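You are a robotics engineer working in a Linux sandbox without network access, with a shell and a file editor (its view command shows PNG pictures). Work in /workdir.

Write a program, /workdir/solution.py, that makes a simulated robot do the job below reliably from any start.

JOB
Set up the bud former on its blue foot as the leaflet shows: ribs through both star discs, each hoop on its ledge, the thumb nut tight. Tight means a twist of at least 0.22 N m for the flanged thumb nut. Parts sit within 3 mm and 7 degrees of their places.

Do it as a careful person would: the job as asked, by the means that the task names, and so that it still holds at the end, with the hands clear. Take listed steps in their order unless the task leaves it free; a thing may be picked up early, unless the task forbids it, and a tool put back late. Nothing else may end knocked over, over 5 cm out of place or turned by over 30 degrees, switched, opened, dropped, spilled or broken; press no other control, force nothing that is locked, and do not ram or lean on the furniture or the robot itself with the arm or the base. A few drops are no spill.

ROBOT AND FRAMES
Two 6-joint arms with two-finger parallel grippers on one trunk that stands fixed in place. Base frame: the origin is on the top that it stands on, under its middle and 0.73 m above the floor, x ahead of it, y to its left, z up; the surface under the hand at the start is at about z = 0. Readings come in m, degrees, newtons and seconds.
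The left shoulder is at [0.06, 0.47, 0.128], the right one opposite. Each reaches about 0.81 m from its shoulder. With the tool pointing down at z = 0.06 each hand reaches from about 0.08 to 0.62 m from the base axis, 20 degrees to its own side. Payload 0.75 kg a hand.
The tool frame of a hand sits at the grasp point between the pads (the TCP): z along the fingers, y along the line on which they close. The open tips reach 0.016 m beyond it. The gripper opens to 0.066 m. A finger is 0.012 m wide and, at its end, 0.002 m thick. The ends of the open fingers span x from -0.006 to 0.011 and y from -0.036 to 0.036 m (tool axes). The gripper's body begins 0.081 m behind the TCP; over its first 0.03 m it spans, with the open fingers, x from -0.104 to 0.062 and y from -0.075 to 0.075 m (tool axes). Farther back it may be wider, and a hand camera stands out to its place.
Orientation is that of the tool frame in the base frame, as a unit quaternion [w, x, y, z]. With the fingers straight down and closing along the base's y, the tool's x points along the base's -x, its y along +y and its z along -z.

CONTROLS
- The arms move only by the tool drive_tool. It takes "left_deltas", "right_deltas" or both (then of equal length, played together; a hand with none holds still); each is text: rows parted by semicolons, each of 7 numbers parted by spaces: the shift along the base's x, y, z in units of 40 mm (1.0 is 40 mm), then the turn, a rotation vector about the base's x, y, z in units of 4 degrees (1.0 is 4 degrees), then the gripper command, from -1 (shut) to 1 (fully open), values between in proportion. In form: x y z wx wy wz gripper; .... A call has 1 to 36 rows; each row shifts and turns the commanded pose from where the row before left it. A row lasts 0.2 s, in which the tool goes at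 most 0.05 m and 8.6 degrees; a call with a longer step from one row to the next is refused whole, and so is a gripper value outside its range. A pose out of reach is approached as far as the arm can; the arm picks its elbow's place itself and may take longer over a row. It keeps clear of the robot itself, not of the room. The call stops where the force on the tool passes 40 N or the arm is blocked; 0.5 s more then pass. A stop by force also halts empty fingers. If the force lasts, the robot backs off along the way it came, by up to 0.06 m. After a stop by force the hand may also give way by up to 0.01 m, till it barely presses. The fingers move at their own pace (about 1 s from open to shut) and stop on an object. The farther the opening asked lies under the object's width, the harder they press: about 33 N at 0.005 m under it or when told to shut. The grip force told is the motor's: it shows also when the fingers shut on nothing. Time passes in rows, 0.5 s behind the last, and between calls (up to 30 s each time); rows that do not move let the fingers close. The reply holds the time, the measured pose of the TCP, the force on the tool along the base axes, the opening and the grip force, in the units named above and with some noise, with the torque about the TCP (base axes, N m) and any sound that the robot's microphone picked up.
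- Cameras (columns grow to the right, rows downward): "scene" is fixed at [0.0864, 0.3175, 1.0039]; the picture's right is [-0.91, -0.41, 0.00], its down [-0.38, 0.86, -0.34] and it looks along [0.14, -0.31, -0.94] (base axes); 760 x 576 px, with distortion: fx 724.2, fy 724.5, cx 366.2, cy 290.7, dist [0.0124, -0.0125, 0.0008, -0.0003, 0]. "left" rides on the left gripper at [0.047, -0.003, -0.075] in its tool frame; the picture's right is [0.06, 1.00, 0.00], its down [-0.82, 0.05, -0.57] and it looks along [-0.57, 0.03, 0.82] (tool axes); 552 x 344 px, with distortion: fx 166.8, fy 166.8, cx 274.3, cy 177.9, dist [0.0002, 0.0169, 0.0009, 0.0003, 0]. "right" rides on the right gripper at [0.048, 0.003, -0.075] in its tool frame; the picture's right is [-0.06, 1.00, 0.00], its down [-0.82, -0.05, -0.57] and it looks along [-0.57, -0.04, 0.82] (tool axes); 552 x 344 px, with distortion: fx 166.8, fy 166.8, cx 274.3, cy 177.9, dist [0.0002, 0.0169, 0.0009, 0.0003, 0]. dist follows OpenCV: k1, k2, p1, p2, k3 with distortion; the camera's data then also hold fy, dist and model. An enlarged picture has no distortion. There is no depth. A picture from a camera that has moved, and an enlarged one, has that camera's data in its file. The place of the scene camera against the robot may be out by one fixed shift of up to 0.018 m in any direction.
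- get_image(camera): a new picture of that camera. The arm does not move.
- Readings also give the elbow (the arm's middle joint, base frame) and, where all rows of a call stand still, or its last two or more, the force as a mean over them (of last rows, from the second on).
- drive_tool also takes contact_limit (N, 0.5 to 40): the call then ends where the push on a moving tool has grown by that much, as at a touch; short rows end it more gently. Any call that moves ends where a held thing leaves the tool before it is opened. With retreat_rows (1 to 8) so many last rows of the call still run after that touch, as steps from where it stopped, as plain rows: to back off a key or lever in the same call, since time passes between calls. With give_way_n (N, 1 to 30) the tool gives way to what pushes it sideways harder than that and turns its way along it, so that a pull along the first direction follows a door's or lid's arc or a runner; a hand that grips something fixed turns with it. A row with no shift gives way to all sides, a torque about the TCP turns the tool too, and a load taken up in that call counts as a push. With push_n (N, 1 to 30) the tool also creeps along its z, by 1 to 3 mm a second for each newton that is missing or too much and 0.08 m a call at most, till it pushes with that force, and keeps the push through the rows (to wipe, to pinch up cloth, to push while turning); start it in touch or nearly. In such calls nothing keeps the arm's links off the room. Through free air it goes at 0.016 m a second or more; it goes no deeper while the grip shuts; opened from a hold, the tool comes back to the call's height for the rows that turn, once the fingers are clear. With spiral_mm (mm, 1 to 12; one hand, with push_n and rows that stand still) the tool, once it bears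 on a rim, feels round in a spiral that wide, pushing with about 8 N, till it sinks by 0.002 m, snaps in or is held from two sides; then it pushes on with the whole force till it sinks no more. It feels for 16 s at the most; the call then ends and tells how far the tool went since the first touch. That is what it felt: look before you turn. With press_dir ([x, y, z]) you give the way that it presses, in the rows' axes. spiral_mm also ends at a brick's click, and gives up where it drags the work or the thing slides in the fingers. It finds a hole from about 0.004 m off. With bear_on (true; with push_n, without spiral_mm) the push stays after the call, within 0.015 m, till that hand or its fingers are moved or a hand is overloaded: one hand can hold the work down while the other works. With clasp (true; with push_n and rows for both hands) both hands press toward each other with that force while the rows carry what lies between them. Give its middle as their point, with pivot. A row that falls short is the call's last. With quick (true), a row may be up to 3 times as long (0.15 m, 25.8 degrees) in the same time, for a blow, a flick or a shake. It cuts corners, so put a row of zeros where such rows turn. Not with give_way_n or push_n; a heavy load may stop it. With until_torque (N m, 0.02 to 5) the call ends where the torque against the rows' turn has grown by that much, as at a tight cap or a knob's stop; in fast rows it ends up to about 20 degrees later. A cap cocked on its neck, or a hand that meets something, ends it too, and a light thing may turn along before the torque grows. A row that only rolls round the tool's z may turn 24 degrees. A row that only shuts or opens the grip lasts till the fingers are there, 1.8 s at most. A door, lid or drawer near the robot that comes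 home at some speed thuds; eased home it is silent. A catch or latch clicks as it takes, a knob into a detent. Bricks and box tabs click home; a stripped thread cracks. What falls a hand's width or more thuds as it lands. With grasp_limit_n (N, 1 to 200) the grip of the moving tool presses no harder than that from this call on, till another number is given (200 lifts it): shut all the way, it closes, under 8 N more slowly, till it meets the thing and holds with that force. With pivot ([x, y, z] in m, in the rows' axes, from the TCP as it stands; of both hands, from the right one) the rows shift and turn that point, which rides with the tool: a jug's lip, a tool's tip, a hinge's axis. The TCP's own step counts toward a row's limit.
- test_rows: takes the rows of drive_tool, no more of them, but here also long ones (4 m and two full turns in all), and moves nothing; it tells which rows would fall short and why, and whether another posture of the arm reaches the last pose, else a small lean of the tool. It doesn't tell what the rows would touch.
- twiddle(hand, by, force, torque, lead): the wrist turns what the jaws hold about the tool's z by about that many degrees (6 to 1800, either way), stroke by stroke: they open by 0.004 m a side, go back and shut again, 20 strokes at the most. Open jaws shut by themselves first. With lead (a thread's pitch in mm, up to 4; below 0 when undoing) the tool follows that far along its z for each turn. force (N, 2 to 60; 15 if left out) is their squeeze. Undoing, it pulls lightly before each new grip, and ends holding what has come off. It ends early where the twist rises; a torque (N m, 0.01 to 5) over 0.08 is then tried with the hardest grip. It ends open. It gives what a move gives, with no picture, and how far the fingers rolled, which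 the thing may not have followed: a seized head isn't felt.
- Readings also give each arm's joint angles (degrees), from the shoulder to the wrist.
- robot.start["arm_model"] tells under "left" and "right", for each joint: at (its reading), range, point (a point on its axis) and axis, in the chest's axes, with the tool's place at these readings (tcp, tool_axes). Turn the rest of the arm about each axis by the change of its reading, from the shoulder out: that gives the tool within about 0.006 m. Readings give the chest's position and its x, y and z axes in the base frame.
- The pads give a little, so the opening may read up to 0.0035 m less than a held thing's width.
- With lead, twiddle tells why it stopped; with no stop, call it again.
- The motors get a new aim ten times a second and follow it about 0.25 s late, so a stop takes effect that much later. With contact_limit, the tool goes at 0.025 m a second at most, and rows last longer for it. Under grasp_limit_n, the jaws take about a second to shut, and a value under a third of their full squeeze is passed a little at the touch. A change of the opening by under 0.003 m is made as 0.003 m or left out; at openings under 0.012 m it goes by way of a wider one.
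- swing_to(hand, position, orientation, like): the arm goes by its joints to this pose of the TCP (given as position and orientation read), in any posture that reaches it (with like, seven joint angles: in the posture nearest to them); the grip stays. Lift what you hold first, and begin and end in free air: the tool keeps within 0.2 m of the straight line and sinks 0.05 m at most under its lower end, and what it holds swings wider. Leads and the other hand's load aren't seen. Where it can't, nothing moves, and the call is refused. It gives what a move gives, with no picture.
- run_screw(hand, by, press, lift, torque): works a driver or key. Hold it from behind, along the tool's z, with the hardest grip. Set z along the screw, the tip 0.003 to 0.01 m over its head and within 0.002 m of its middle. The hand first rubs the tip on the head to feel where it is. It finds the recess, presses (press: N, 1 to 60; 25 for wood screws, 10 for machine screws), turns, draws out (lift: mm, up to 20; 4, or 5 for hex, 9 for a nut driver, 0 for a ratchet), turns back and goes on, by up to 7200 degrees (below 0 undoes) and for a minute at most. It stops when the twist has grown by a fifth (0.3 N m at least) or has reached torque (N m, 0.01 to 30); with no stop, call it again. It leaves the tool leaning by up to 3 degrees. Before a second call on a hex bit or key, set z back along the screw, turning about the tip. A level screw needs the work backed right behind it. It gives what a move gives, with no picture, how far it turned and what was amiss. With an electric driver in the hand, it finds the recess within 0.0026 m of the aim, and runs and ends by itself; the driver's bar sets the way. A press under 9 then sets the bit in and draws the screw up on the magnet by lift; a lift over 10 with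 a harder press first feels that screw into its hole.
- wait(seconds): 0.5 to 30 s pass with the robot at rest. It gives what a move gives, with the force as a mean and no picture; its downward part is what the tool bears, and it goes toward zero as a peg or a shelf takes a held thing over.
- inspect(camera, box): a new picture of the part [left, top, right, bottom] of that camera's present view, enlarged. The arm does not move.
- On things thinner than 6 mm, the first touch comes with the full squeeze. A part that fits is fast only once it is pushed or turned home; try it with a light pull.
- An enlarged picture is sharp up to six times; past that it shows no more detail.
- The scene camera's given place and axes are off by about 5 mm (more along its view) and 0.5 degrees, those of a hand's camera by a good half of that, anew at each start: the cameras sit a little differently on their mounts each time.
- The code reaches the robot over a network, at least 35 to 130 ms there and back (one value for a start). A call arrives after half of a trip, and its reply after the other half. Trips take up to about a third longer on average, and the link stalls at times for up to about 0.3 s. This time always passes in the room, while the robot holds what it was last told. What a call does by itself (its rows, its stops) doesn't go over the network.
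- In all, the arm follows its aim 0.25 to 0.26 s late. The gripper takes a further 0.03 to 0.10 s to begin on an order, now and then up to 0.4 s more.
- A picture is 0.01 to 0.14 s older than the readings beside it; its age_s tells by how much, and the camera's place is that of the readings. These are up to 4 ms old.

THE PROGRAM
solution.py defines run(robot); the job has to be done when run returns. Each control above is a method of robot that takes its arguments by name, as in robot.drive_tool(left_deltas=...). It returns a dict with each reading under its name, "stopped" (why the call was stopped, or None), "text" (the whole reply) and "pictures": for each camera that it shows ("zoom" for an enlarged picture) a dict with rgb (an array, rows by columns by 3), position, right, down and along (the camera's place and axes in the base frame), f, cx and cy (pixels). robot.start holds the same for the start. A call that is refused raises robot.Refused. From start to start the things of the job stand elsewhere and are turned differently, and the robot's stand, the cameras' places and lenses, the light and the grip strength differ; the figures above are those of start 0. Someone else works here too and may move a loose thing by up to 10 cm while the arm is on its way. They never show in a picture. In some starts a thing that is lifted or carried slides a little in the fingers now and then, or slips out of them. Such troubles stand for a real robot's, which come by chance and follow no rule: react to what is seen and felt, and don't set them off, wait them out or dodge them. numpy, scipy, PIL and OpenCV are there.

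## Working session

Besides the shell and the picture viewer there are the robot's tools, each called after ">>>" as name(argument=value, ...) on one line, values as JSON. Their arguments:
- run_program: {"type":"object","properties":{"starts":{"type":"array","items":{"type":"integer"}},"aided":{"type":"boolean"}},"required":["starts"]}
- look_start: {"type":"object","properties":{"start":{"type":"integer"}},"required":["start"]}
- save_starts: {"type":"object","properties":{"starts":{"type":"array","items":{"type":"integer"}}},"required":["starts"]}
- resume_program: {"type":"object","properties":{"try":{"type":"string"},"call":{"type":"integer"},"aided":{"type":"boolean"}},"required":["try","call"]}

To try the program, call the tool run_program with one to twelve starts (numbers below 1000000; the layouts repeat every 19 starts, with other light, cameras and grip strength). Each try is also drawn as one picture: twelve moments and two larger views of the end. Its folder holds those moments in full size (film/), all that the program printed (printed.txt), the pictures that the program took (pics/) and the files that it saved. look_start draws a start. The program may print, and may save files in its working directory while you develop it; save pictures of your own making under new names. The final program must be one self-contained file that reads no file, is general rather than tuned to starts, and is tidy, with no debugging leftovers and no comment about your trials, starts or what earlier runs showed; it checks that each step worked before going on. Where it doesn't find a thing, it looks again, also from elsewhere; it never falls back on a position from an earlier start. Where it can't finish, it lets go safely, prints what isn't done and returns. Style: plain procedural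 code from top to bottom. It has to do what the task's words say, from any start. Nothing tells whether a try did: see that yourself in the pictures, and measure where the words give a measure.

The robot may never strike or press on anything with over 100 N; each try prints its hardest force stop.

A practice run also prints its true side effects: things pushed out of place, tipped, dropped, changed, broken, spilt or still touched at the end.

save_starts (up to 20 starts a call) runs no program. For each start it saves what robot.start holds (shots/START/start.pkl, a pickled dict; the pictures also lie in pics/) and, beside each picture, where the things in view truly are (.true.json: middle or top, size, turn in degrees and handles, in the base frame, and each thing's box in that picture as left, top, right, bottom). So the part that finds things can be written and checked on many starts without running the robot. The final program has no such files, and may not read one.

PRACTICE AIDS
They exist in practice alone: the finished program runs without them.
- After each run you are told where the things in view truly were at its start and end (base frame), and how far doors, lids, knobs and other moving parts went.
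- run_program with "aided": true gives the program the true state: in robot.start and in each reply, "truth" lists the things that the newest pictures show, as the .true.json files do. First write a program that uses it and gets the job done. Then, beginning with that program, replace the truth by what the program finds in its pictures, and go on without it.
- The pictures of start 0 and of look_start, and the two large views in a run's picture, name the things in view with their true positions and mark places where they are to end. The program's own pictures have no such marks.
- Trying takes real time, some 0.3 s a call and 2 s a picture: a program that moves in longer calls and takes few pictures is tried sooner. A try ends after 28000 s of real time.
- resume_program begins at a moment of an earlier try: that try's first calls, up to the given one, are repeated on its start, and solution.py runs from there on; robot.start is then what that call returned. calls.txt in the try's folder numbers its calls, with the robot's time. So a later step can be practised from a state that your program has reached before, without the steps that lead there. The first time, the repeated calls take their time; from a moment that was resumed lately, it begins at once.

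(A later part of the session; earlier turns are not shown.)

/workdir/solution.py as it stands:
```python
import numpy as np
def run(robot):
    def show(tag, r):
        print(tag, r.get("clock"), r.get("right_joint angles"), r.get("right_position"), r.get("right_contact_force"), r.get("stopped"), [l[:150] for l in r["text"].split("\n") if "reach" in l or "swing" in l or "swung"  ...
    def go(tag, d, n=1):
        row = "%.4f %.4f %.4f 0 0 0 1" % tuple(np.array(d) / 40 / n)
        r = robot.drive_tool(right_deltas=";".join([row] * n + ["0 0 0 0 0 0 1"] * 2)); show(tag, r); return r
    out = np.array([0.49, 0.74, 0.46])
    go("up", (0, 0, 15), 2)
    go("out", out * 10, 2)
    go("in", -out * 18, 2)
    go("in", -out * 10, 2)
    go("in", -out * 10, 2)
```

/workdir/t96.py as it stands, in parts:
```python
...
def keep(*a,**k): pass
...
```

```bash
cd /workdir && cp -r src src_v12 && python3 final.py solution.py && cp solution.py final_v12.py && diff final_v11.py final_v12.py; python3 -m py_compile solution.py && grep -c "log(\|keep(\|open(\|checkpoint" solution.py
```

```text
unused function run
2060 lines
489a490
> STRAIGHT_ELBOW, PITCH_LIMIT = 11.2, 125.8
516c517
<                 grip=1.0, load=None, hold=SAME, width=FULL_OPENING)
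---
>                 grip=1.0, load=None, hold=SAME, width=FULL_OPENING, dropped=False)
625a627
>             arm["dropped"] |= "left the tool" in reply["stopped"]
803a806,818
> def bend_elbow(hand):
>     """A stretched elbow may bend the wrong way. With the wrist pitched to its limit, only the right way is left to it."""
>     for _ in range(3):
>         if state["readings"][hand + "_joint angles"][3] > STRAIGHT_ELBOW + 5:
>             return
>         q = joints_now(hand)
>         straight = q + (q[2] - np.clip(q[2], 2, 7.5)) * np.array([0, 0.5, -1, 0, 0.5, 0])
>         pitched = np.r_[straight[:3], 0, PITCH_LIMIT, q[5]]
>         follow(hand, [q, *np.linspace(straight, pitched, 4), *np.linspace(pitched, pitched + (0, -20, 30, 0, 0, 0), 16)], False)
>         forget_aim(hand)
>     raise Trouble(f"the {hand} elbow does not bend")
> 
> 
1173a1189
>         bend_elbow(hand)
1504c1520,1523
<     return max(arms[hand]["width"] - 5, 0.4) < opening_now(hand) < arms[hand]["width"] + 3
---
>     """The opening tells. On a hoop that droops the pads may shut as on nothing, so that is held till it is felt to leave."""
>     arm = arms[hand]
>     least = -1 if arm["load"] in HOOPS and not arm["dropped"] else max(arm["width"] - 5, 0.4)
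>     return least < opening_now(hand) < arm["width"] + 3
1579c1598
<     arm.update(load=name, hold=hold)
---
>     arm.update(load=name, hold=hold, dropped=False)
0
```

>>> run_program(starts=[203,194,191,193,195,196,197,198])

```text
start 203: the program ran to its end; ended at 1956 s after 770 calls; force stops 0; side effects: none; picture: runs/056_start203/film.png
truly, at the start (base frame, m): plywood rib middle [0.227, 0.123, 0.082], turned -97.0 degrees; plywood rib middle [0.262, 0.119, 0.082], turned -97.0 degrees; plywood rib middle [0.298, 0.114, 0.082], turned -97.0 degrees; plywood rib middle [0.334, 0.11, 0.082], turned -97.0 degrees; plywood rib middle [0.369, 0.105, 0.082], turned -97.0 degrees; plywood rib middle [0.405, 0.101, 0.082], turned -97.0 degrees; plywood rib middle [0.441, 0.097, 0.082], turned -97.0 degrees; short sleeve middle [0.213, -0.04, 0.018], turned -112.0 degrees; wide star disc middle [0.216, 0.303, 0.028], turned 164.0 degrees; long sleeve middle [0.146, 0.034, 0.026], turned 133.0 degrees; narrow star disc middle [0.414, 0.247, 0.028], turned 164.0 degrees; large former hoop middle [0.201, -0.225, 0.03], turned -175.0 degrees; middle former hoop middle [0.358, -0.211, 0.03], turned -175.0 degrees; small former hoop middle [0.201, -0.225, 0.03], turned -175.0 degrees; flanged thumb nut middle [0.147, 0.148, 0.01], turned -179.0 degrees; former foot middle [0.32, -0.03, 0.086], turned -90.0 degrees
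truly, at the end (base frame, m): plywood rib middle [0.274, -0.028, 0.086], turned 179.0 degrees; plywood rib middle [0.286, -0.061, 0.086], turned -136.0 degrees; plywood rib middle [0.289, 0.003, 0.086], turned 134.0 degrees; plywood rib middle [0.318, -0.076, 0.086], turned -91.0 degrees; plywood rib middle [0.322, 0.015, 0.086], turned 89.0 degrees; plywood rib middle [0.354, 0.001, 0.086], turned 44.0 degrees; plywood rib middle [0.351, -0.064, 0.086], turned -46.0 degrees; plywood rib middle [0.366, -0.032, 0.086], turned 0.0 degrees; short sleeve middle [0.32, -0.031, 0.034], turned -167.0 degrees; wide star disc middle [0.32, -0.03, 0.056], turned -2.0 degrees; long sleeve middle [0.32, -0.031, 0.086], turned 77.0 degrees; narrow star disc middle [0.32, -0.03, 0.116], turned 175.0 degrees; large former hoop middle [0.32, -0.03, 0.074], turned 14.0 degrees; middle former hoop middle [0.32, -0.031, 0.108], turned 12.0 degrees; small former hoop middle [0.32, -0.03, 0.138], turned -98.0 degrees; flanged thumb nut middle [0.32, -0.03, 0.166], turned 2.0 degrees
Mishap: the small hoop is not where it was
Mishap: the nut is not where it was
The bud former is set up and its nut is tight.

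start 194: the program ran to its end; ended at 1787 s after 709 calls; force stops 0; side effects: none; picture: runs/056_start194/film.png
truly, at the start (base frame, m): plywood rib middle [0.19, 0.157, 0.082], turned -94.0 degrees; plywood rib middle [0.226, 0.155, 0.082], turned -94.0 degrees; plywood rib middle [0.262, 0.152, 0.082], turned -94.0 degrees; plywood rib middle [0.298, 0.15, 0.082], turned -94.0 degrees; plywood rib middle [0.334, 0.148, 0.082], turned -94.0 degrees; plywood rib middle [0.37, 0.146, 0.082], turned -94.0 degrees; plywood rib middle [0.406, 0.143, 0.082], turned -94.0 degrees; plywood rib middle [0.441, 0.141, 0.082], turned -94.0 degrees; short sleeve middle [0.335, 0.347, 0.018], turned 29.0 degrees; wide star disc middle [0.227, 0.277, 0.028], turned -171.0 degrees; long sleeve middle [0.384, 0.39, 0.026], turned 33.0 degrees; narrow star disc middle [0.429, 0.31, 0.028], turned -171.0 degrees; large former hoop middle [0.182, -0.162, 0.03], turned -174.0 degrees; middle former hoop middle [0.339, -0.146, 0.03], turned -174.0 degrees; small former hoop middle [0.182, -0.162, 0.03], turned -174.0 degrees; flanged thumb nut middle [0.451, 0.067, 0.01], turned -171.0 degrees
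truly, at the end (base frame, m): plywood rib middle [0.274, 0.021, 0.086], turned 179.0 degrees; plywood rib middle [0.288, 0.053, 0.086], turned 134.0 degrees; plywood rib middle [0.287, -0.012, 0.086], turned -136.0 degrees; plywood rib middle [0.319, -0.026, 0.086], turned -91.0 degrees; plywood rib middle [0.321, 0.066, 0.086], turned 89.0 degrees; plywood rib middle [0.352, -0.013, 0.086], turned -46.0 degrees; plywood rib middle [0.353, 0.052, 0.086], turned 44.0 degrees; plywood rib middle [0.366, 0.019, 0.086], turned -1.0 degrees; short sleeve middle [0.32, 0.02, 0.034], turned 104.0 degrees; wide star disc middle [0.32, 0.02, 0.056], turned -1.0 degrees; long sleeve middle [0.32, 0.02, 0.086], turned 45.0 degrees; narrow star disc middle [0.32, 0.02, 0.116], turned -92.0 degrees; large former hoop middle [0.32, 0.02, 0.074], turned -46.0 degrees; middle former hoop middle [0.32, 0.02, 0.108], turned 134.0 degrees; small former hoop middle [0.32, 0.02, 0.138], turned 18.0 degrees; flanged thumb nut middle [0.32, 0.02, 0.166], turned -35.0 degrees
The bud former is set up and its nut is tight.

start 191: the program ran to its end; ended at 1905 s after 783 calls; force stops 0; side effects: none; picture: runs/056_start191/film.png
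truly, at the start (base frame, m): plywood rib middle [0.076, 0.09, 0.082], turned -85.0 degrees; plywood rib middle [0.112, 0.094, 0.082], turned -85.0 degrees; plywood rib middle [0.148, 0.097, 0.082], turned -85.0 degrees; plywood rib middle [0.184, 0.101, 0.082], turned -85.0 degrees; plywood rib middle [0.22, 0.104, 0.082], turned -85.0 degrees; plywood rib middle [0.256, 0.107, 0.082], turned -85.0 degrees; plywood rib middle [0.291, 0.111, 0.082], turned -85.0 degrees; plywood rib middle [0.327, 0.114, 0.082], turned -85.0 degrees; short sleeve middle [0.215, 0.022, 0.018], turned 87.0 degrees; wide star disc middle [0.252, 0.26, 0.028], turned -177.0 degrees; narrow star disc middle [0.456, 0.27, 0.028], turned -177.0 degrees; large former hoop middle [0.218, -0.23, 0.03], turned 180.0 degrees; middle former hoop middle [0.376, -0.232, 0.03], turned 180.0 degrees; small former hoop middle [0.218, -0.23, 0.03], turned 180.0 degrees; flanged thumb nut middle [0.122, -0.029, 0.01], turned 88.0 degrees; former foot middle [0.32, -0.03, 0.086], turned -90.0 degrees
truly, at the end (base frame, m): plywood rib middle [0.274, -0.03, 0.086], turned 179.0 degrees; plywood rib middle [0.288, 0.002, 0.086], turned 134.0 degrees; plywood rib middle [0.287, -0.063, 0.086], turned -136.0 degrees; plywood rib middle [0.32, 0.015, 0.086], turned 89.0 degrees; plywood rib middle [0.319, -0.076, 0.086], turned -91.0 degrees; plywood rib middle [0.353, 0.002, 0.086], turned 44.0 degrees; plywood rib middle [0.353, -0.063, 0.086], turned -45.0 degrees; plywood rib middle [0.366, -0.031, 0.086], turned -1.0 degrees; short sleeve middle [0.32, -0.031, 0.034], turned -16.0 degrees; wide star disc middle [0.32, -0.031, 0.056], turned -1.0 degrees; long sleeve middle [0.32, -0.031, 0.086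], turned -133.0 degrees; narrow star disc middle [0.32, -0.031, 0.116], turned 89.0 degrees; large former hoop middle [0.32, -0.03, 0.074], turned 0.0 degrees; middle former hoop middle [0.32, -0.03, 0.108], turned -48.0 degrees; small former hoop middle [0.32, -0.031, 0.138], turned 65.0 degrees; flanged thumb nut middle [0.32, -0.03, 0.166], turned 104.0 degrees
The bud former is set up and its nut is tight.

start 193: the program ran to its end; ended at 1913 s after 797 calls; force stops 0; side effects: none; picture: runs/056_start193/film.png
truly, at the start (base frame, m): plywood rib middle [0.12, 0.088, 0.082], turned -82.0 degrees; plywood rib middle [0.156, 0.094, 0.082], turned -82.0 degrees; plywood rib middle [0.192, 0.099, 0.082], turned -82.0 degrees; plywood rib middle [0.227, 0.104, 0.082], turned -82.0 degrees; plywood rib middle [0.263, 0.109, 0.082], turned -82.0 degrees; plywood rib middle [0.299, 0.114, 0.082], turned -82.0 degrees; plywood rib middle [0.334, 0.12, 0.082], turned -82.0 degrees; plywood rib middle [0.37, 0.125, 0.082], turned -82.0 degrees; short sleeve middle [0.528, -0.013, 0.018], turned -43.0 degrees; wide star disc middle [0.317, 0.247, 0.028], turned -175.0 degrees; long sleeve middle [0.238, 0.325, 0.026], turned -77.0 degrees; narrow star disc middle [0.521, 0.265, 0.028], turned -175.0 degrees; large former hoop middle [0.334, -0.205, 0.03], turned -177.0 degrees; middle former hoop middle [0.492, -0.197, 0.03], turned -177.0 degrees; small former hoop middle [0.334, -0.205, 0.03], turned -177.0 degrees; flanged thumb nut middle [0.191, -0.149, 0.01], turned -19.0 degrees
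truly, at the end (base frame, m): plywood rib middle [0.324, -0.028, 0.086], turned 178.0 degrees; plywood rib middle [0.339, 0.003, 0.086], turned 133.0 degrees; plywood rib middle [0.336, -0.062, 0.086], turned -136.0 degrees; plywood rib middle [0.372, 0.015, 0.086], turned 88.0 degrees; plywood rib middle [0.368, -0.077, 0.086], turned -91.0 degrees; plywood rib middle [0.404, 0.0, 0.086], turned 43.0 degrees; plywood rib middle [0.401, -0.065, 0.086], turned -46.0 degrees; plywood rib middle [0.416, -0.033, 0.086], turned -2.0 degrees; short sleeve middle [0.369, -0.03, 0.034], turned 43.0 degrees; wide star disc middle [0.37, -0.031, 0.056], turned -2.0 degrees; long sleeve middle [0.37, -0.031, 0.086], turned 70.0 degrees; narrow star disc middle [0.37, -0.031, 0.116], turned 85.0 degrees; large former hoop middle [0.369, -0.031, 0.074], turned -62.0 degrees; middle former hoop middle [0.37, -0.031, 0.108], turned -113.0 degrees; small former hoop middle [0.37, -0.031, 0.138], turned 64.0 degrees; flanged thumb nut middle [0.37, -0.031, 0.166], turned -169.0 degrees
The bud former is set up and its nut is tight.

start 195: the program ran to its end; ended at 1809 s after 748 calls; force stops 0; side effects: none; picture: runs/056_start195/film.png
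truly, at the start (base frame, m): plywood rib middle [0.176, 0.1, 0.082], turned -86.0 degrees; plywood rib middle [0.212, 0.103, 0.082], turned -86.0 degrees; plywood rib middle [0.248, 0.106, 0.082], turned -86.0 degrees; plywood rib middle [0.284, 0.108, 0.082], turned -86.0 degrees; plywood rib middle [0.32, 0.111, 0.082], turned -86.0 degrees; plywood rib middle [0.356, 0.114, 0.082], turned -86.0 degrees; plywood rib middle [0.391, 0.117, 0.082], turned -86.0 degrees; plywood rib middle [0.427, 0.119, 0.082], turned -86.0 degrees; short sleeve middle [0.099, 0.091, 0.018], turned -170.0 degrees; wide star disc middle [0.241, 0.285, 0.028], turned -177.0 degrees; long sleeve middle [0.477, 0.062, 0.026], turned -96.0 degrees; narrow star disc middle [0.445, 0.297, 0.028], turned -177.0 degrees; large former hoop middle [0.267, -0.219, 0.03], turned -175.0 degrees; middle former hoop middle [0.424, -0.204, 0.03], turned -175.0 degrees; small former hoop middle [0.267, -0.219, 0.03], turned -175.0 degrees; flanged thumb nut middle [0.118, 0.269, 0.01], turned -60.0 degrees
truly, at the end (base frame, m): plywood rib middle [0.274, -0.03, 0.086], turned 179.0 degrees; plywood rib middle [0.288, 0.002, 0.086], turned 134.0 degrees; plywood rib middle [0.287, -0.063, 0.086], turned -136.0 degrees; plywood rib middle [0.32, 0.015, 0.086], turned 89.0 degrees; plywood rib middle [0.319, -0.077, 0.086], turned -91.0 degrees; plywood rib middle [0.353, 0.002, 0.086], turned 44.0 degrees; plywood rib middle [0.352, -0.063, 0.086], turned -46.0 degrees; plywood rib middle [0.366, -0.031, 0.086], turned -1.0 degrees; wide star disc middle [0.32, -0.03, 0.056], turned -1.0 degrees; long sleeve middle [0.32, -0.031, 0.086], turned -165.0 degrees; narrow star disc middle [0.32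, -0.03, 0.116], turned 88.0 degrees; large former hoop middle [0.32, -0.03, 0.074], turned -2.0 degrees; middle former hoop middle [0.32, -0.031, 0.108], turned -16.0 degrees; small former hoop middle [0.32, -0.031, 0.138], turned 72.0 degrees; flanged thumb nut middle [0.32, -0.03, 0.166], turned 97.0 degrees; pink petal middle [0.382, -0.495, 0.057], turned 0.0 degrees
The bud former is set up and its nut is tight.

start 196: the program ran to its end; ended at 1779 s after 722 calls; force stops 0; side effects: none; picture: runs/056_start196/film.png
truly, at the start (base frame, m): plywood rib middle [0.202, 0.087, 0.082], turned -84.0 degrees; plywood rib middle [0.238, 0.091, 0.082], turned -84.0 degrees; plywood rib middle [0.274, 0.095, 0.082], turned -84.0 degrees; plywood rib middle [0.309, 0.099, 0.082], turned -84.0 degrees; plywood rib middle [0.345, 0.103, 0.082], turned -84.0 degrees; plywood rib middle [0.381, 0.107, 0.082], turned -84.0 degrees; plywood rib middle [0.417, 0.111, 0.082], turned -84.0 degrees; plywood rib middle [0.453, 0.115, 0.082], turned -84.0 degrees; short sleeve middle [0.177, -0.003, 0.018], turned -134.0 degrees; wide star disc middle [0.214, 0.322, 0.028], turned 159.0 degrees; long sleeve middle [0.487, 0.263, 0.026], turned -93.0 degrees; narrow star disc middle [0.406, 0.25, 0.028], turned 159.0 degrees; large former hoop middle [0.195, -0.216, 0.03], turned 177.0 degrees; middle former hoop middle [0.353, -0.223, 0.03], turned 177.0 degrees; small former hoop middle [0.195, -0.216, 0.03], turned 177.0 degrees; flanged thumb nut middle [0.054, 0.094, 0.01], turned 171.0 degrees
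truly, at the end (base frame, m): plywood rib middle [0.274, -0.03, 0.086], turned 179.0 degrees; plywood rib middle [0.288, 0.002, 0.086], turned 134.0 degrees; plywood rib middle [0.287, -0.063, 0.086], turned -136.0 degrees; plywood rib middle [0.319, -0.077, 0.086], turned -91.0 degrees; plywood rib middle [0.32, 0.015, 0.086], turned 89.0 degrees; plywood rib middle [0.353, 0.001, 0.086], turned 44.0 degrees; plywood rib middle [0.352, -0.064, 0.086], turned -46.0 degrees; plywood rib middle [0.366, -0.031, 0.086], turned -1.0 degrees; wide star disc middle [0.32, -0.031, 0.056], turned 89.0 degrees; long sleeve middle [0.32, -0.031, 0.086], turned -76.0 degrees; narrow star disc middle [0.32, -0.031, 0.116], turned 179.0 degrees; large former hoop middle [0.32, -0.031, 0.074], turned -101.0 degrees; middle former hoop middle [0.32, -0.031, 0.108], turned -40.0 degrees; small former hoop middle [0.32, -0.031, 0.138], turned -72.0 degrees; flanged thumb nut middle [0.32, -0.031, 0.166], turned -81.0 degrees; pink petal middle [0.382, -0.495, 0.057], turned 0.0 degrees
The bud former is set up and its nut is tight.

start 197: the program ran to its end; ended at 1834 s after 755 calls; force stops 0; side effects: none; picture: runs/056_start197/film.png
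truly, at the start (base frame, m): plywood rib middle [0.227, 0.096, 0.082], turned -81.0 degrees; plywood rib middle [0.263, 0.102, 0.082], turned -81.0 degrees; plywood rib middle [0.298, 0.107, 0.082], turned -81.0 degrees; plywood rib middle [0.334, 0.112, 0.082], turned -81.0 degrees; plywood rib middle [0.369, 0.118, 0.082], turned -81.0 degrees; plywood rib middle [0.405, 0.123, 0.082], turned -81.0 degrees; plywood rib middle [0.44, 0.129, 0.082], turned -81.0 degrees; plywood rib middle [0.476, 0.134, 0.082], turned -81.0 degrees; short sleeve middle [0.339, 0.307, 0.012], turned 4.0 degrees; wide star disc middle [0.22, 0.245, 0.028], turned 180.0 degrees; long sleeve middle [0.267, 0.316, 0.026], turned 174.0 degrees; narrow star disc middle [0.425, 0.245, 0.028], turned 180.0 degrees; large former hoop middle [0.147, -0.196, 0.03], turned 179.0 degrees; middle former hoop middle [0.305, -0.199, 0.03], turned 179.0 degrees; small former hoop middle [0.147, -0.196, 0.03], turned 179.0 degrees; flanged thumb nut middle [0.192, -0.056, 0.01], turned -159.0 degrees
truly, at the end (base frame, m): plywood rib middle [0.274, -0.028, 0.086], turned 179.0 degrees; plywood rib middle [0.286, -0.061, 0.086], turned -135.0 degrees; plywood rib middle [0.289, 0.004, 0.086], turned 134.0 degrees; plywood rib middle [0.318, -0.076, 0.086], turned -91.0 degrees; plywood rib middle [0.322, 0.015, 0.086], turned 89.0 degrees; plywood rib middle [0.354, 0.001, 0.086], turned 44.0 degrees; plywood rib middle [0.351, -0.064, 0.086], turned -46.0 degrees; plywood rib middle [0.366, -0.032, 0.086], turned -1.0 degrees; short sleeve middle [0.32, -0.03, 0.034], turned -17.0 degrees; wide star disc middle [0.32, -0.03, 0.056], turned -2.0 degrees; long sleeve middle [0.32, -0.03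, 0.086], turned 12.0 degrees; narrow star disc middle [0.32, -0.03, 0.116], turned 175.0 degrees; large former hoop middle [0.32, -0.031, 0.074], turned -79.0 degrees; middle former hoop middle [0.32, -0.03, 0.108], turned 16.0 degrees; small former hoop middle [0.32, -0.031, 0.138], turned 15.0 degrees; flanged thumb nut middle [0.32, -0.03, 0.166], turned -17.0 degrees
The bud former is set up and its nut is tight.

start 198: the program ran to its end; ended at 1758 s after 706 calls; force stops 0; side effects: none; picture: runs/056_start198/film.png
truly, at the start (base frame, m): plywood rib middle [0.159, 0.105, 0.082], turned -90.0 degrees; plywood rib middle [0.195, 0.105, 0.082], turned -90.0 degrees; plywood rib middle [0.231, 0.106, 0.082], turned -90.0 degrees; plywood rib middle [0.267, 0.106, 0.082], turned -90.0 degrees; plywood rib middle [0.303, 0.106, 0.082], turned -90.0 degrees; plywood rib middle [0.339, 0.106, 0.082], turned -90.0 degrees; plywood rib middle [0.375, 0.106, 0.082], turned -90.0 degrees; plywood rib middle [0.411, 0.106, 0.082], turned -90.0 degrees; short sleeve middle [0.149, 0.255, 0.018], turned 105.0 degrees; wide star disc middle [0.238, 0.252, 0.028], turned 177.0 degrees; long sleeve middle [0.321, 0.324, 0.026], turned 136.0 degrees; narrow star disc middle [0.443, 0.243, 0.028], turned 177.0 degrees; large former hoop middle [0.239, -0.212, 0.03], turned 171.0 degrees; middle former hoop middle [0.395, -0.236, 0.03], turned 171.0 degrees; small former hoop middle [0.239, -0.212, 0.03], turned 171.0 degrees; flanged thumb nut middle [0.101, -0.003, 0.01], turned -76.0 degrees
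truly, at the end (base frame, m): plywood rib middle [0.274, -0.03, 0.086], turned 179.0 degrees; plywood rib middle [0.288, 0.002, 0.086], turned 135.0 degrees; plywood rib middle [0.287, -0.063, 0.086], turned -136.0 degrees; plywood rib middle [0.319, -0.077, 0.086], turned -91.0 degrees; plywood rib middle [0.32, 0.015, 0.086], turned 89.0 degrees; plywood rib middle [0.353, 0.002, 0.086], turned 44.0 degrees; plywood rib middle [0.352, -0.063, 0.086], turned -46.0 degrees; plywood rib middle [0.366, -0.031, 0.086], turned -1.0 degrees; wide star disc middle [0.32, -0.03, 0.056], turned 0.0 degrees; long sleeve middle [0.319, -0.03, 0.086], turned -31.0 degrees; narrow star disc middle [0.32, -0.03, 0.116], turned 179.0 degrees; large former hoop middle [0.32, -0.031, 0.074], turned -7.0 degrees; middle former hoop middle [0.32, -0.031, 0.108], turned -65.0 degrees; small former hoop middle [0.32, -0.031, 0.138], turned 66.0 degrees; flanged thumb nut middle [0.32, -0.03, 0.166], turned 160.0 degrees; pink petal middle [0.382, -0.495, 0.057], turned 0.0 degrees
The bud former is set up and its nut is tight.
```

```bash
cd /workdir; cmp solution.py final_v12.py && echo same; ls runs | tail -12; wc -l solution.py
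```

```text
same
052_start184
053_start184
054_start184
055_start184
056_start191
056_start193
056_start194
056_start195
056_start196
056_start197
056_start198
056_start203
2059 solution.py
```

```bash
cd /workdir; ls runs/056_start203 runs/056_start203/film; tail -15 runs/056_start203/printed.txt
```

```text
runs/056_start203:
calls.txt
film
film.png
pics
printed.txt
solution.py

runs/056_start203/film:
00_0s.png
01_51s.png
02_98s.png
03_189s.png
04_298s.png
05_464s.png
06_647s.png
07_888s.png
08_1098s.png
09_1364s.png
10_1595s.png
11_1956s.png
Mishap: the small hoop is not where it was
Mishap: the nut is not where it was
The bud former is set up and its nut is tight.
```

View /workdir/runs/056_start203/film.png

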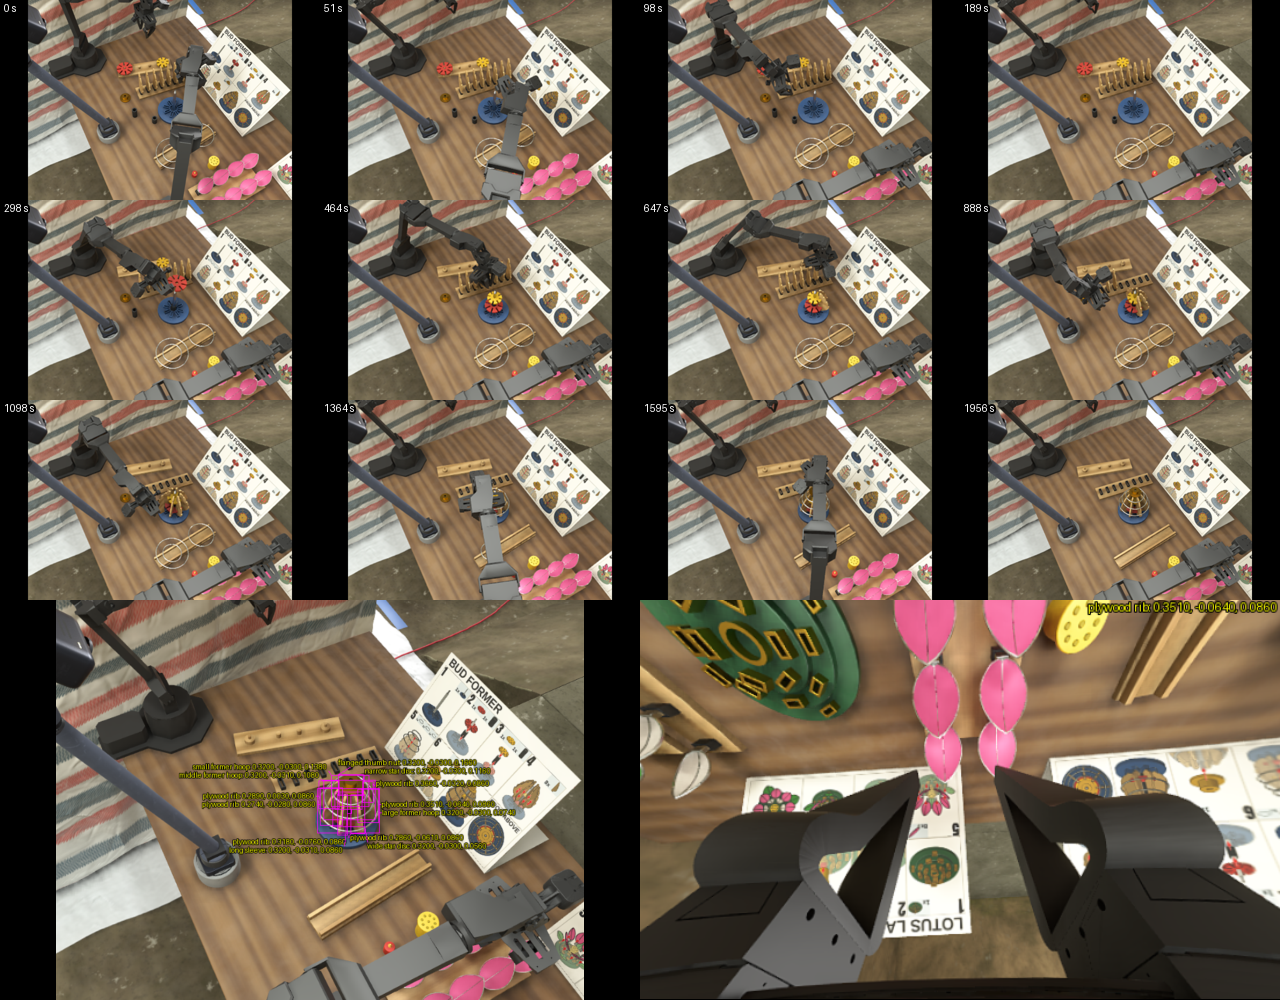

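>>> run_program(starts=[201,204,205,207])

```text
start 201: the program ran to its end; ended at 1913 s after 788 calls; force stops 0; side effects: none; picture: runs/057_start201/film.png
truly, at the start (base frame, m): plywood rib middle [0.184, 0.122, 0.082], turned -98.0 degrees; plywood rib middle [0.22, 0.117, 0.082], turned -98.0 degrees; plywood rib middle [0.256, 0.112, 0.082], turned -98.0 degrees; plywood rib middle [0.291, 0.108, 0.082], turned -98.0 degrees; plywood rib middle [0.327, 0.103, 0.082], turned -98.0 degrees; plywood rib middle [0.363, 0.098, 0.082], turned -98.0 degrees; plywood rib middle [0.398, 0.093, 0.082], turned -98.0 degrees; plywood rib middle [0.434, 0.089, 0.082], turned -98.0 degrees; short sleeve middle [0.304, 0.337, 0.018], turned 99.0 degrees; wide star disc middle [0.181, 0.258, 0.028], turned -179.0 degrees; long sleeve middle [0.487, 0.255, 0.026], turned 175.0 degrees; narrow star disc middle [0.386, 0.263, 0.028], turned -179.0 degrees; large former hoop middle [0.282, -0.203, 0.03], turned -178.0 degrees; middle former hoop middle [0.44, -0.198, 0.03], turned -178.0 degrees; small former hoop middle [0.282, -0.203, 0.03], turned -178.0 degrees; flanged thumb nut middle [0.099, -0.036, 0.01], turned 5.0 degrees
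truly, at the end (base frame, m): plywood rib middle [0.274, -0.03, 0.086], turned 179.0 degrees; plywood rib middle [0.288, 0.002, 0.086], turned 134.0 degrees; plywood rib middle [0.287, -0.063, 0.086], turned -136.0 degrees; plywood rib middle [0.319, -0.077, 0.086], turned -91.0 degrees; plywood rib middle [0.32, 0.015, 0.086], turned 89.0 degrees; plywood rib middle [0.353, 0.001, 0.086], turned 44.0 degrees; plywood rib middle [0.352, -0.064, 0.086], turned -45.0 degrees; plywood rib middle [0.366, -0.031, 0.086], turned -1.0 degrees; short sleeve middle [0.32, -0.031, 0.034], turned -136.0 degrees; wide star disc middle [0.32, -0.031, 0.056], turned -1.0 degrees; long sleeve middle [0.32, -0.031, 0.086], turned -167.0 degrees; narrow star disc middle [0.32, -0.031, 0.116], turned 89.0 degrees; large former hoop middle [0.32, -0.031, 0.074], turned -18.0 degrees; middle former hoop middle [0.32, -0.031, 0.108], turned -31.0 degrees; small former hoop middle [0.32, -0.031, 0.138], turned 67.0 degrees; flanged thumb nut middle [0.32, -0.031, 0.166], turned -82.0 degrees
Mishap: the rib does not go into the narrow disc
The bud former is set up and its nut is tight.

start 204: the program ran to its end; ended at 1778 s after 735 calls; force stops 0; side effects: none; picture: runs/057_start204/film.png
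truly, at the start (base frame, m): plywood rib middle [0.173, 0.102, 0.082], turned -83.0 degrees; plywood rib middle [0.209, 0.107, 0.082], turned -83.0 degrees; plywood rib middle [0.245, 0.111, 0.082], turned -83.0 degrees; plywood rib middle [0.28, 0.115, 0.082], turned -83.0 degrees; plywood rib middle [0.316, 0.119, 0.082], turned -83.0 degrees; plywood rib middle [0.352, 0.123, 0.082], turned -83.0 degrees; plywood rib middle [0.388, 0.128, 0.082], turned -83.0 degrees; plywood rib middle [0.423, 0.132, 0.082], turned -83.0 degrees; short sleeve middle [0.155, 0.315, 0.018], turned -21.0 degrees; wide star disc middle [0.209, 0.244, 0.028], turned -180.0 degrees; long sleeve middle [0.288, 0.323, 0.026], turned 62.0 degrees; narrow star disc middle [0.414, 0.245, 0.028], turned -180.0 degrees; large former hoop middle [0.264, -0.232, 0.03], turned -179.0 degrees; middle former hoop middle [0.422, -0.229, 0.03], turned -179.0 degrees; small former hoop middle [0.264, -0.232, 0.03], turned -179.0 degrees; flanged thumb nut middle [0.176, -0.052, 0.01], turned 175.0 degrees
truly, at the end (base frame, m): plywood rib middle [0.275, -0.028, 0.086], turned 179.0 degrees; plywood rib middle [0.289, 0.003, 0.086], turned 134.0 degrees; plywood rib middle [0.286, -0.062, 0.086], turned -136.0 degrees; plywood rib middle [0.322, 0.015, 0.086], turned 90.0 degrees; plywood rib middle [0.318, -0.077, 0.086], turned -91.0 degrees; plywood rib middle [0.354, 0.0, 0.086], turned 44.0 degrees; plywood rib middle [0.351, -0.065, 0.086], turned -46.0 degrees; plywood rib middle [0.366, -0.033, 0.086], turned -1.0 degrees; wide star disc middle [0.32, -0.031, 0.056], turned -2.0 degrees; long sleeve middle [0.32, -0.03, 0.086], turned -98.0 degrees; narrow star disc middle [0.32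, -0.031, 0.116], turned 175.0 degrees; large former hoop middle [0.32, -0.031, 0.074], turned -6.0 degrees; middle former hoop middle [0.32, -0.031, 0.108], turned -67.0 degrees; small former hoop middle [0.32, -0.031, 0.138], turned 62.0 degrees; flanged thumb nut middle [0.32, -0.031, 0.166], turned -151.0 degrees; pink petal middle [0.382, -0.495, 0.057], turned 0.0 degrees
The bud former is set up and its nut is tight.

start 205: the program ran to its end; ended at 1765 s after 743 calls; force stops 0; side effects: none; picture: runs/057_start205/film.png
truly, at the start (base frame, m): plywood rib middle [0.213, 0.134, 0.082], turned -93.0 degrees; plywood rib middle [0.249, 0.133, 0.082], turned -93.0 degrees; plywood rib middle [0.285, 0.131, 0.082], turned -93.0 degrees; plywood rib middle [0.321, 0.129, 0.082], turned -93.0 degrees; plywood rib middle [0.356, 0.127, 0.082], turned -93.0 degrees; plywood rib middle [0.392, 0.125, 0.082], turned -93.0 degrees; plywood rib middle [0.428, 0.123, 0.082], turned -93.0 degrees; plywood rib middle [0.464, 0.121, 0.082], turned -93.0 degrees; short sleeve middle [0.451, -0.023, 0.018], turned 83.0 degrees; wide star disc middle [0.256, 0.253, 0.028], turned 179.0 degrees; long sleeve middle [0.285, 0.33, 0.026], turned 133.0 degrees; narrow star disc middle [0.461, 0.249, 0.028], turned 179.0 degrees; large former hoop middle [0.21, -0.207, 0.03], turned 170.0 degrees; middle former hoop middle [0.365, -0.235, 0.03], turned 170.0 degrees; small former hoop middle [0.21, -0.207, 0.03], turned 170.0 degrees; flanged thumb nut middle [0.112, 0.126, 0.01], turned 176.0 degrees
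truly, at the end (base frame, m): plywood rib middle [0.274, -0.03, 0.086], turned 179.0 degrees; plywood rib middle [0.288, 0.002, 0.086], turned 134.0 degrees; plywood rib middle [0.287, -0.063, 0.086], turned -136.0 degrees; plywood rib middle [0.319, -0.077, 0.086], turned -90.0 degrees; plywood rib middle [0.32, 0.015, 0.086], turned 89.0 degrees; plywood rib middle [0.353, 0.002, 0.086], turned 44.0 degrees; plywood rib middle [0.352, -0.064, 0.086], turned -46.0 degrees; plywood rib middle [0.366, -0.031, 0.086], turned -1.0 degrees; short sleeve middle [0.32, -0.031, 0.034], turned -7.0 degrees; wide star disc middle [0.32, -0.03, 0.056], turned -1.0 degrees; long sleeve middle [0.32, -0.03, 0.086], turned -137.0 degrees; narrow star disc middle [0.32, -0.03, 0.116], turned 178.0 degrees; large former hoop middle [0.32, -0.031, 0.074], turned 0.0 degrees; middle former hoop middle [0.32, -0.031, 0.108], turned -48.0 degrees; small former hoop middle [0.32, -0.031, 0.138], turned 67.0 degrees; flanged thumb nut middle [0.32, -0.03, 0.166], turned 168.0 degrees
The bud former is set up and its nut is tight.

start 207: the program ran to its end; ended at 1814 s after 756 calls; force stops 0; side effects: none; picture: runs/057_start207/film.png
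truly, at the start (base frame, m): plywood rib middle [0.196, 0.129, 0.082], turned -88.0 degrees; plywood rib middle [0.232, 0.13, 0.082], turned -88.0 degrees; plywood rib middle [0.268, 0.131, 0.082], turned -88.0 degrees; plywood rib middle [0.304, 0.132, 0.082], turned -88.0 degrees; plywood rib middle [0.34, 0.133, 0.082], turned -88.0 degrees; plywood rib middle [0.376, 0.134, 0.082], turned -88.0 degrees; plywood rib middle [0.412, 0.135, 0.082], turned -88.0 degrees; plywood rib middle [0.448, 0.136, 0.082], turned -88.0 degrees; short sleeve middle [0.19, 0.337, 0.018], turned -27.0 degrees; wide star disc middle [0.274, 0.271, 0.028], turned 177.0 degrees; long sleeve middle [0.469, -0.029, 0.026], turned -52.0 degrees; narrow star disc middle [0.478, 0.26, 0.028], turned 177.0 degrees; large former hoop middle [0.278, -0.228, 0.03], turned -180.0 degrees; middle former hoop middle [0.436, -0.227, 0.03], turned -180.0 degrees; small former hoop middle [0.278, -0.228, 0.03], turned -180.0 degrees; flanged thumb nut middle [0.45, 0.046, 0.01], turned 175.0 degrees
truly, at the end (base frame, m): plywood rib middle [0.274, -0.03, 0.086], turned 179.0 degrees; plywood rib middle [0.287, 0.002, 0.086], turned 134.0 degrees; plywood rib middle [0.287, -0.063, 0.086], turned -136.0 degrees; plywood rib middle [0.319, -0.077, 0.086], turned -91.0 degrees; plywood rib middle [0.32, 0.015, 0.086], turned 89.0 degrees; plywood rib middle [0.353, 0.002, 0.086], turned 44.0 degrees; plywood rib middle [0.352, -0.064, 0.086], turned -45.0 degrees; plywood rib middle [0.366, -0.031, 0.086], turned -1.0 degrees; wide star disc middle [0.32, -0.031, 0.056], turned -1.0 degrees; long sleeve middle [0.32, -0.031, 0.086], turned -11.0 degrees; narrow star disc middle [0.32,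 -0.031, 0.116], turned 179.0 degrees; large former hoop middle [0.32, -0.031, 0.074], turned -44.0 degrees; middle former hoop middle [0.32, -0.031, 0.108], turned -66.0 degrees; small former hoop middle [0.32, -0.031, 0.138], turned 68.0 degrees; flanged thumb nut middle [0.32, -0.031, 0.166], turned -147.0 degrees; pink petal middle [0.382, -0.495, 0.057], turned 0.0 degrees
The bud former is set up and its nut is tight.
```

```bash
cd /workdir; cmp solution.py final_v12.py && echo same; for d in runs/056_start* runs/057_start*; do echo "== $d"; cat $d/printed.txt | head -8; echo; done; tail -22 runs/057_start207/calls.txt | cut -c1-260; grep -n "def tighten" -A60 solution.py | head -110
```

```text
same
== runs/056_start191
The bud former is set up and its nut is tight.

== runs/056_start193
The bud former is set up and its nut is tight.

== runs/056_start194
The bud former is set up and its nut is tight.

== runs/056_start195
The bud former is set up and its nut is tight.

== runs/056_start196
The bud former is set up and its nut is tight.

== runs/056_start197
The bud former is set up and its nut is tight.

== runs/056_start198
The bud former is set up and its nut is tight.

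== runs/056_start203
Mishap: the small hoop is not where it was
Mishap: the nut is not where it was
The bud former is set up and its nut is tight.

== runs/057_start201
Mishap: the rib does not go into the narrow disc
The bud former is set up and its nut is tight.

== runs/057_start204
The bud former is set up and its nut is tight.

== runs/057_start205
The bud former is set up and its nut is tight.

== runs/057_start207
The bud former is set up and its nut is tight.

735 1747.8 s inspect
736 1750.9 s drive_tool
737 1751.9 s drive_tool
738 1762.8 s drive_tool
739 1772.6 s drive_tool
740 1778.8 s drive_tool
741 1779.9 s drive_tool
742 1781.1 s drive_tool
743 1782.3 s drive_tool
744 1783.4 s drive_tool
745 1784.6 s drive_tool
746 1785.9 s drive_tool
747 1787.3 s drive_tool
748 1795.1 s drive_tool
749 1796.2 s drive_tool
750 1798.6 s drive_tool
751 1798.7 s inspect
752 1800.3 s drive_tool
753 1801.1 s drive_tool
754 1804.7 s drive_tool
755 1812.6 s drive_tool
756 1814.2 s drive_tool
1942:def tighten():
1943-    """Screw the nut down stroke by stroke, till it lies on the ribs and holds a twist well over the one asked for."""
1944-    nut, hand = things["nut"], nearest_hand(things["foot"]["T"][:3, 3])
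1945-    arm, height, twist = arms[hand], nut["seat"][2, 3], 0
1946-    arm["width"] = 29
1947-    park(other(hand))
1948-    set_jaws(hand, jaws_for(29))
1949-    travel(hand, joints_to(arm, over_nut(hand, on_foot(nut["seat"])[:3, 3], -135, 28)))
1950-    for _ in range(24):
1951-        seat, nut["seat"] = nut["seat"], None
1952-        view = sight_foot(hand, rod(45, 110, 185), False)
1953-        poses = [at_height(seat, z) @ spin(a) for z in np.arange(RIB_TOP, ROD_TOP, 3) for a in (0, 10, 20)]
1954-        T, share = sight(view, "nut", poses, 3, (1, 1, 2, 1, 1, 5))
1955-        if share < 0.45:
1956-            lose("nut")
1957-            raise Trouble("the nut is not on the rod")
1958-        before, height = height, np.clip(apply(inv(things["foot"]["T"]), T[:3, 3])[2], RIB_TOP, SEAT_HEIGHTS["nut"])
1959-        nut["seat"] = pose((height - seat[2, 3]) * Z) @ seat
1960-        if twist > 0.28 and min(before, height) < RIB_TOP + 3:
1961-            return
1962-        place = np.r_[T[:2, 3], on_foot(nut["seat"])[2, 3]]
1963-        land(hand, over_nut(hand, place, -135), (1.5, 2, 2.5), over_nut(hand, place, -135, 12), PADS[:3, 3])
1964-        set_jaws(hand, 0)
1965-        if not holding(hand):
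1966-            raise Trouble("the fingers missed the nut")
1967-        twist = screw_on(hand, place)
1968-        follow(hand, [joints_now(hand)] * 2, False)
1969-        set_jaws(hand, jaws_for(29))
1970-        follow(hand, list(np.linspace(joints_now(hand), joints_to(arm, over_nut(hand, place, -135)), 36)), False)
1971-        glide(hand, over_nut(hand, place, -135, 20), 4, False)
1972-    raise Trouble("the nut does not come tight")
1973-
1974-
1975-# ---------------------------------------------------------------- the job
1976-
1977-STEPS = ["short sleeve", "wide disc", "long sleeve", "narrow disc"] + 8 * ["rib"] + HOOPS + ["nut"]
1978-
1979-
1980-def install(kind, mishaps):
1981-    """Set one part of a kind, going on from however things are. A hand that cannot set its part passes it on."""
1982-    hand = next((h for h in arms if arms[h]["load"]), None)
1983-    if hand and mishaps % 3 == 0:
1984-        put_down(hand)
1985-    if not any(arm["load"] for arm in arms.values()):
1986-        if mishaps or missing(pending(kind)) == pending(kind):
1987-            find_again(pending(kind))
1988-        names = sorted((name for name in pending(kind) if not missing([name])), key=lambda name: -things[name]["T"][0, 3])
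1989-        if not names:
1990-            raise Trouble(f"the {kind} is nowhere to be seen")
1991-        hand = pick(np.roll(names, -(mishaps // 3)).tolist(), min(mishaps, 3))
1992-    for _ in range(4):
1993-        held = hand, arms[hand]["load"], inv(arms[hand]["hold"]), arms[hand]["width"]
1994-        cost, placing = best_place(*held, obstacles(hand, (), False))
1995-        passing, plan = plan_handover(*held, placings(other(hand), held[1])) if cost > HANDOVER_COST + 3 else (np.inf, None)
1996-        if placing and cost < HANDOVER_COST + passing:
1997-            return set_part(hand, *placing)
1998-        if plan is None:
1999-            break
2000-        hand = hand_over(hand, *plan)
2001-    raise Trouble(f"no hand can set the {kind}")
2002-
```

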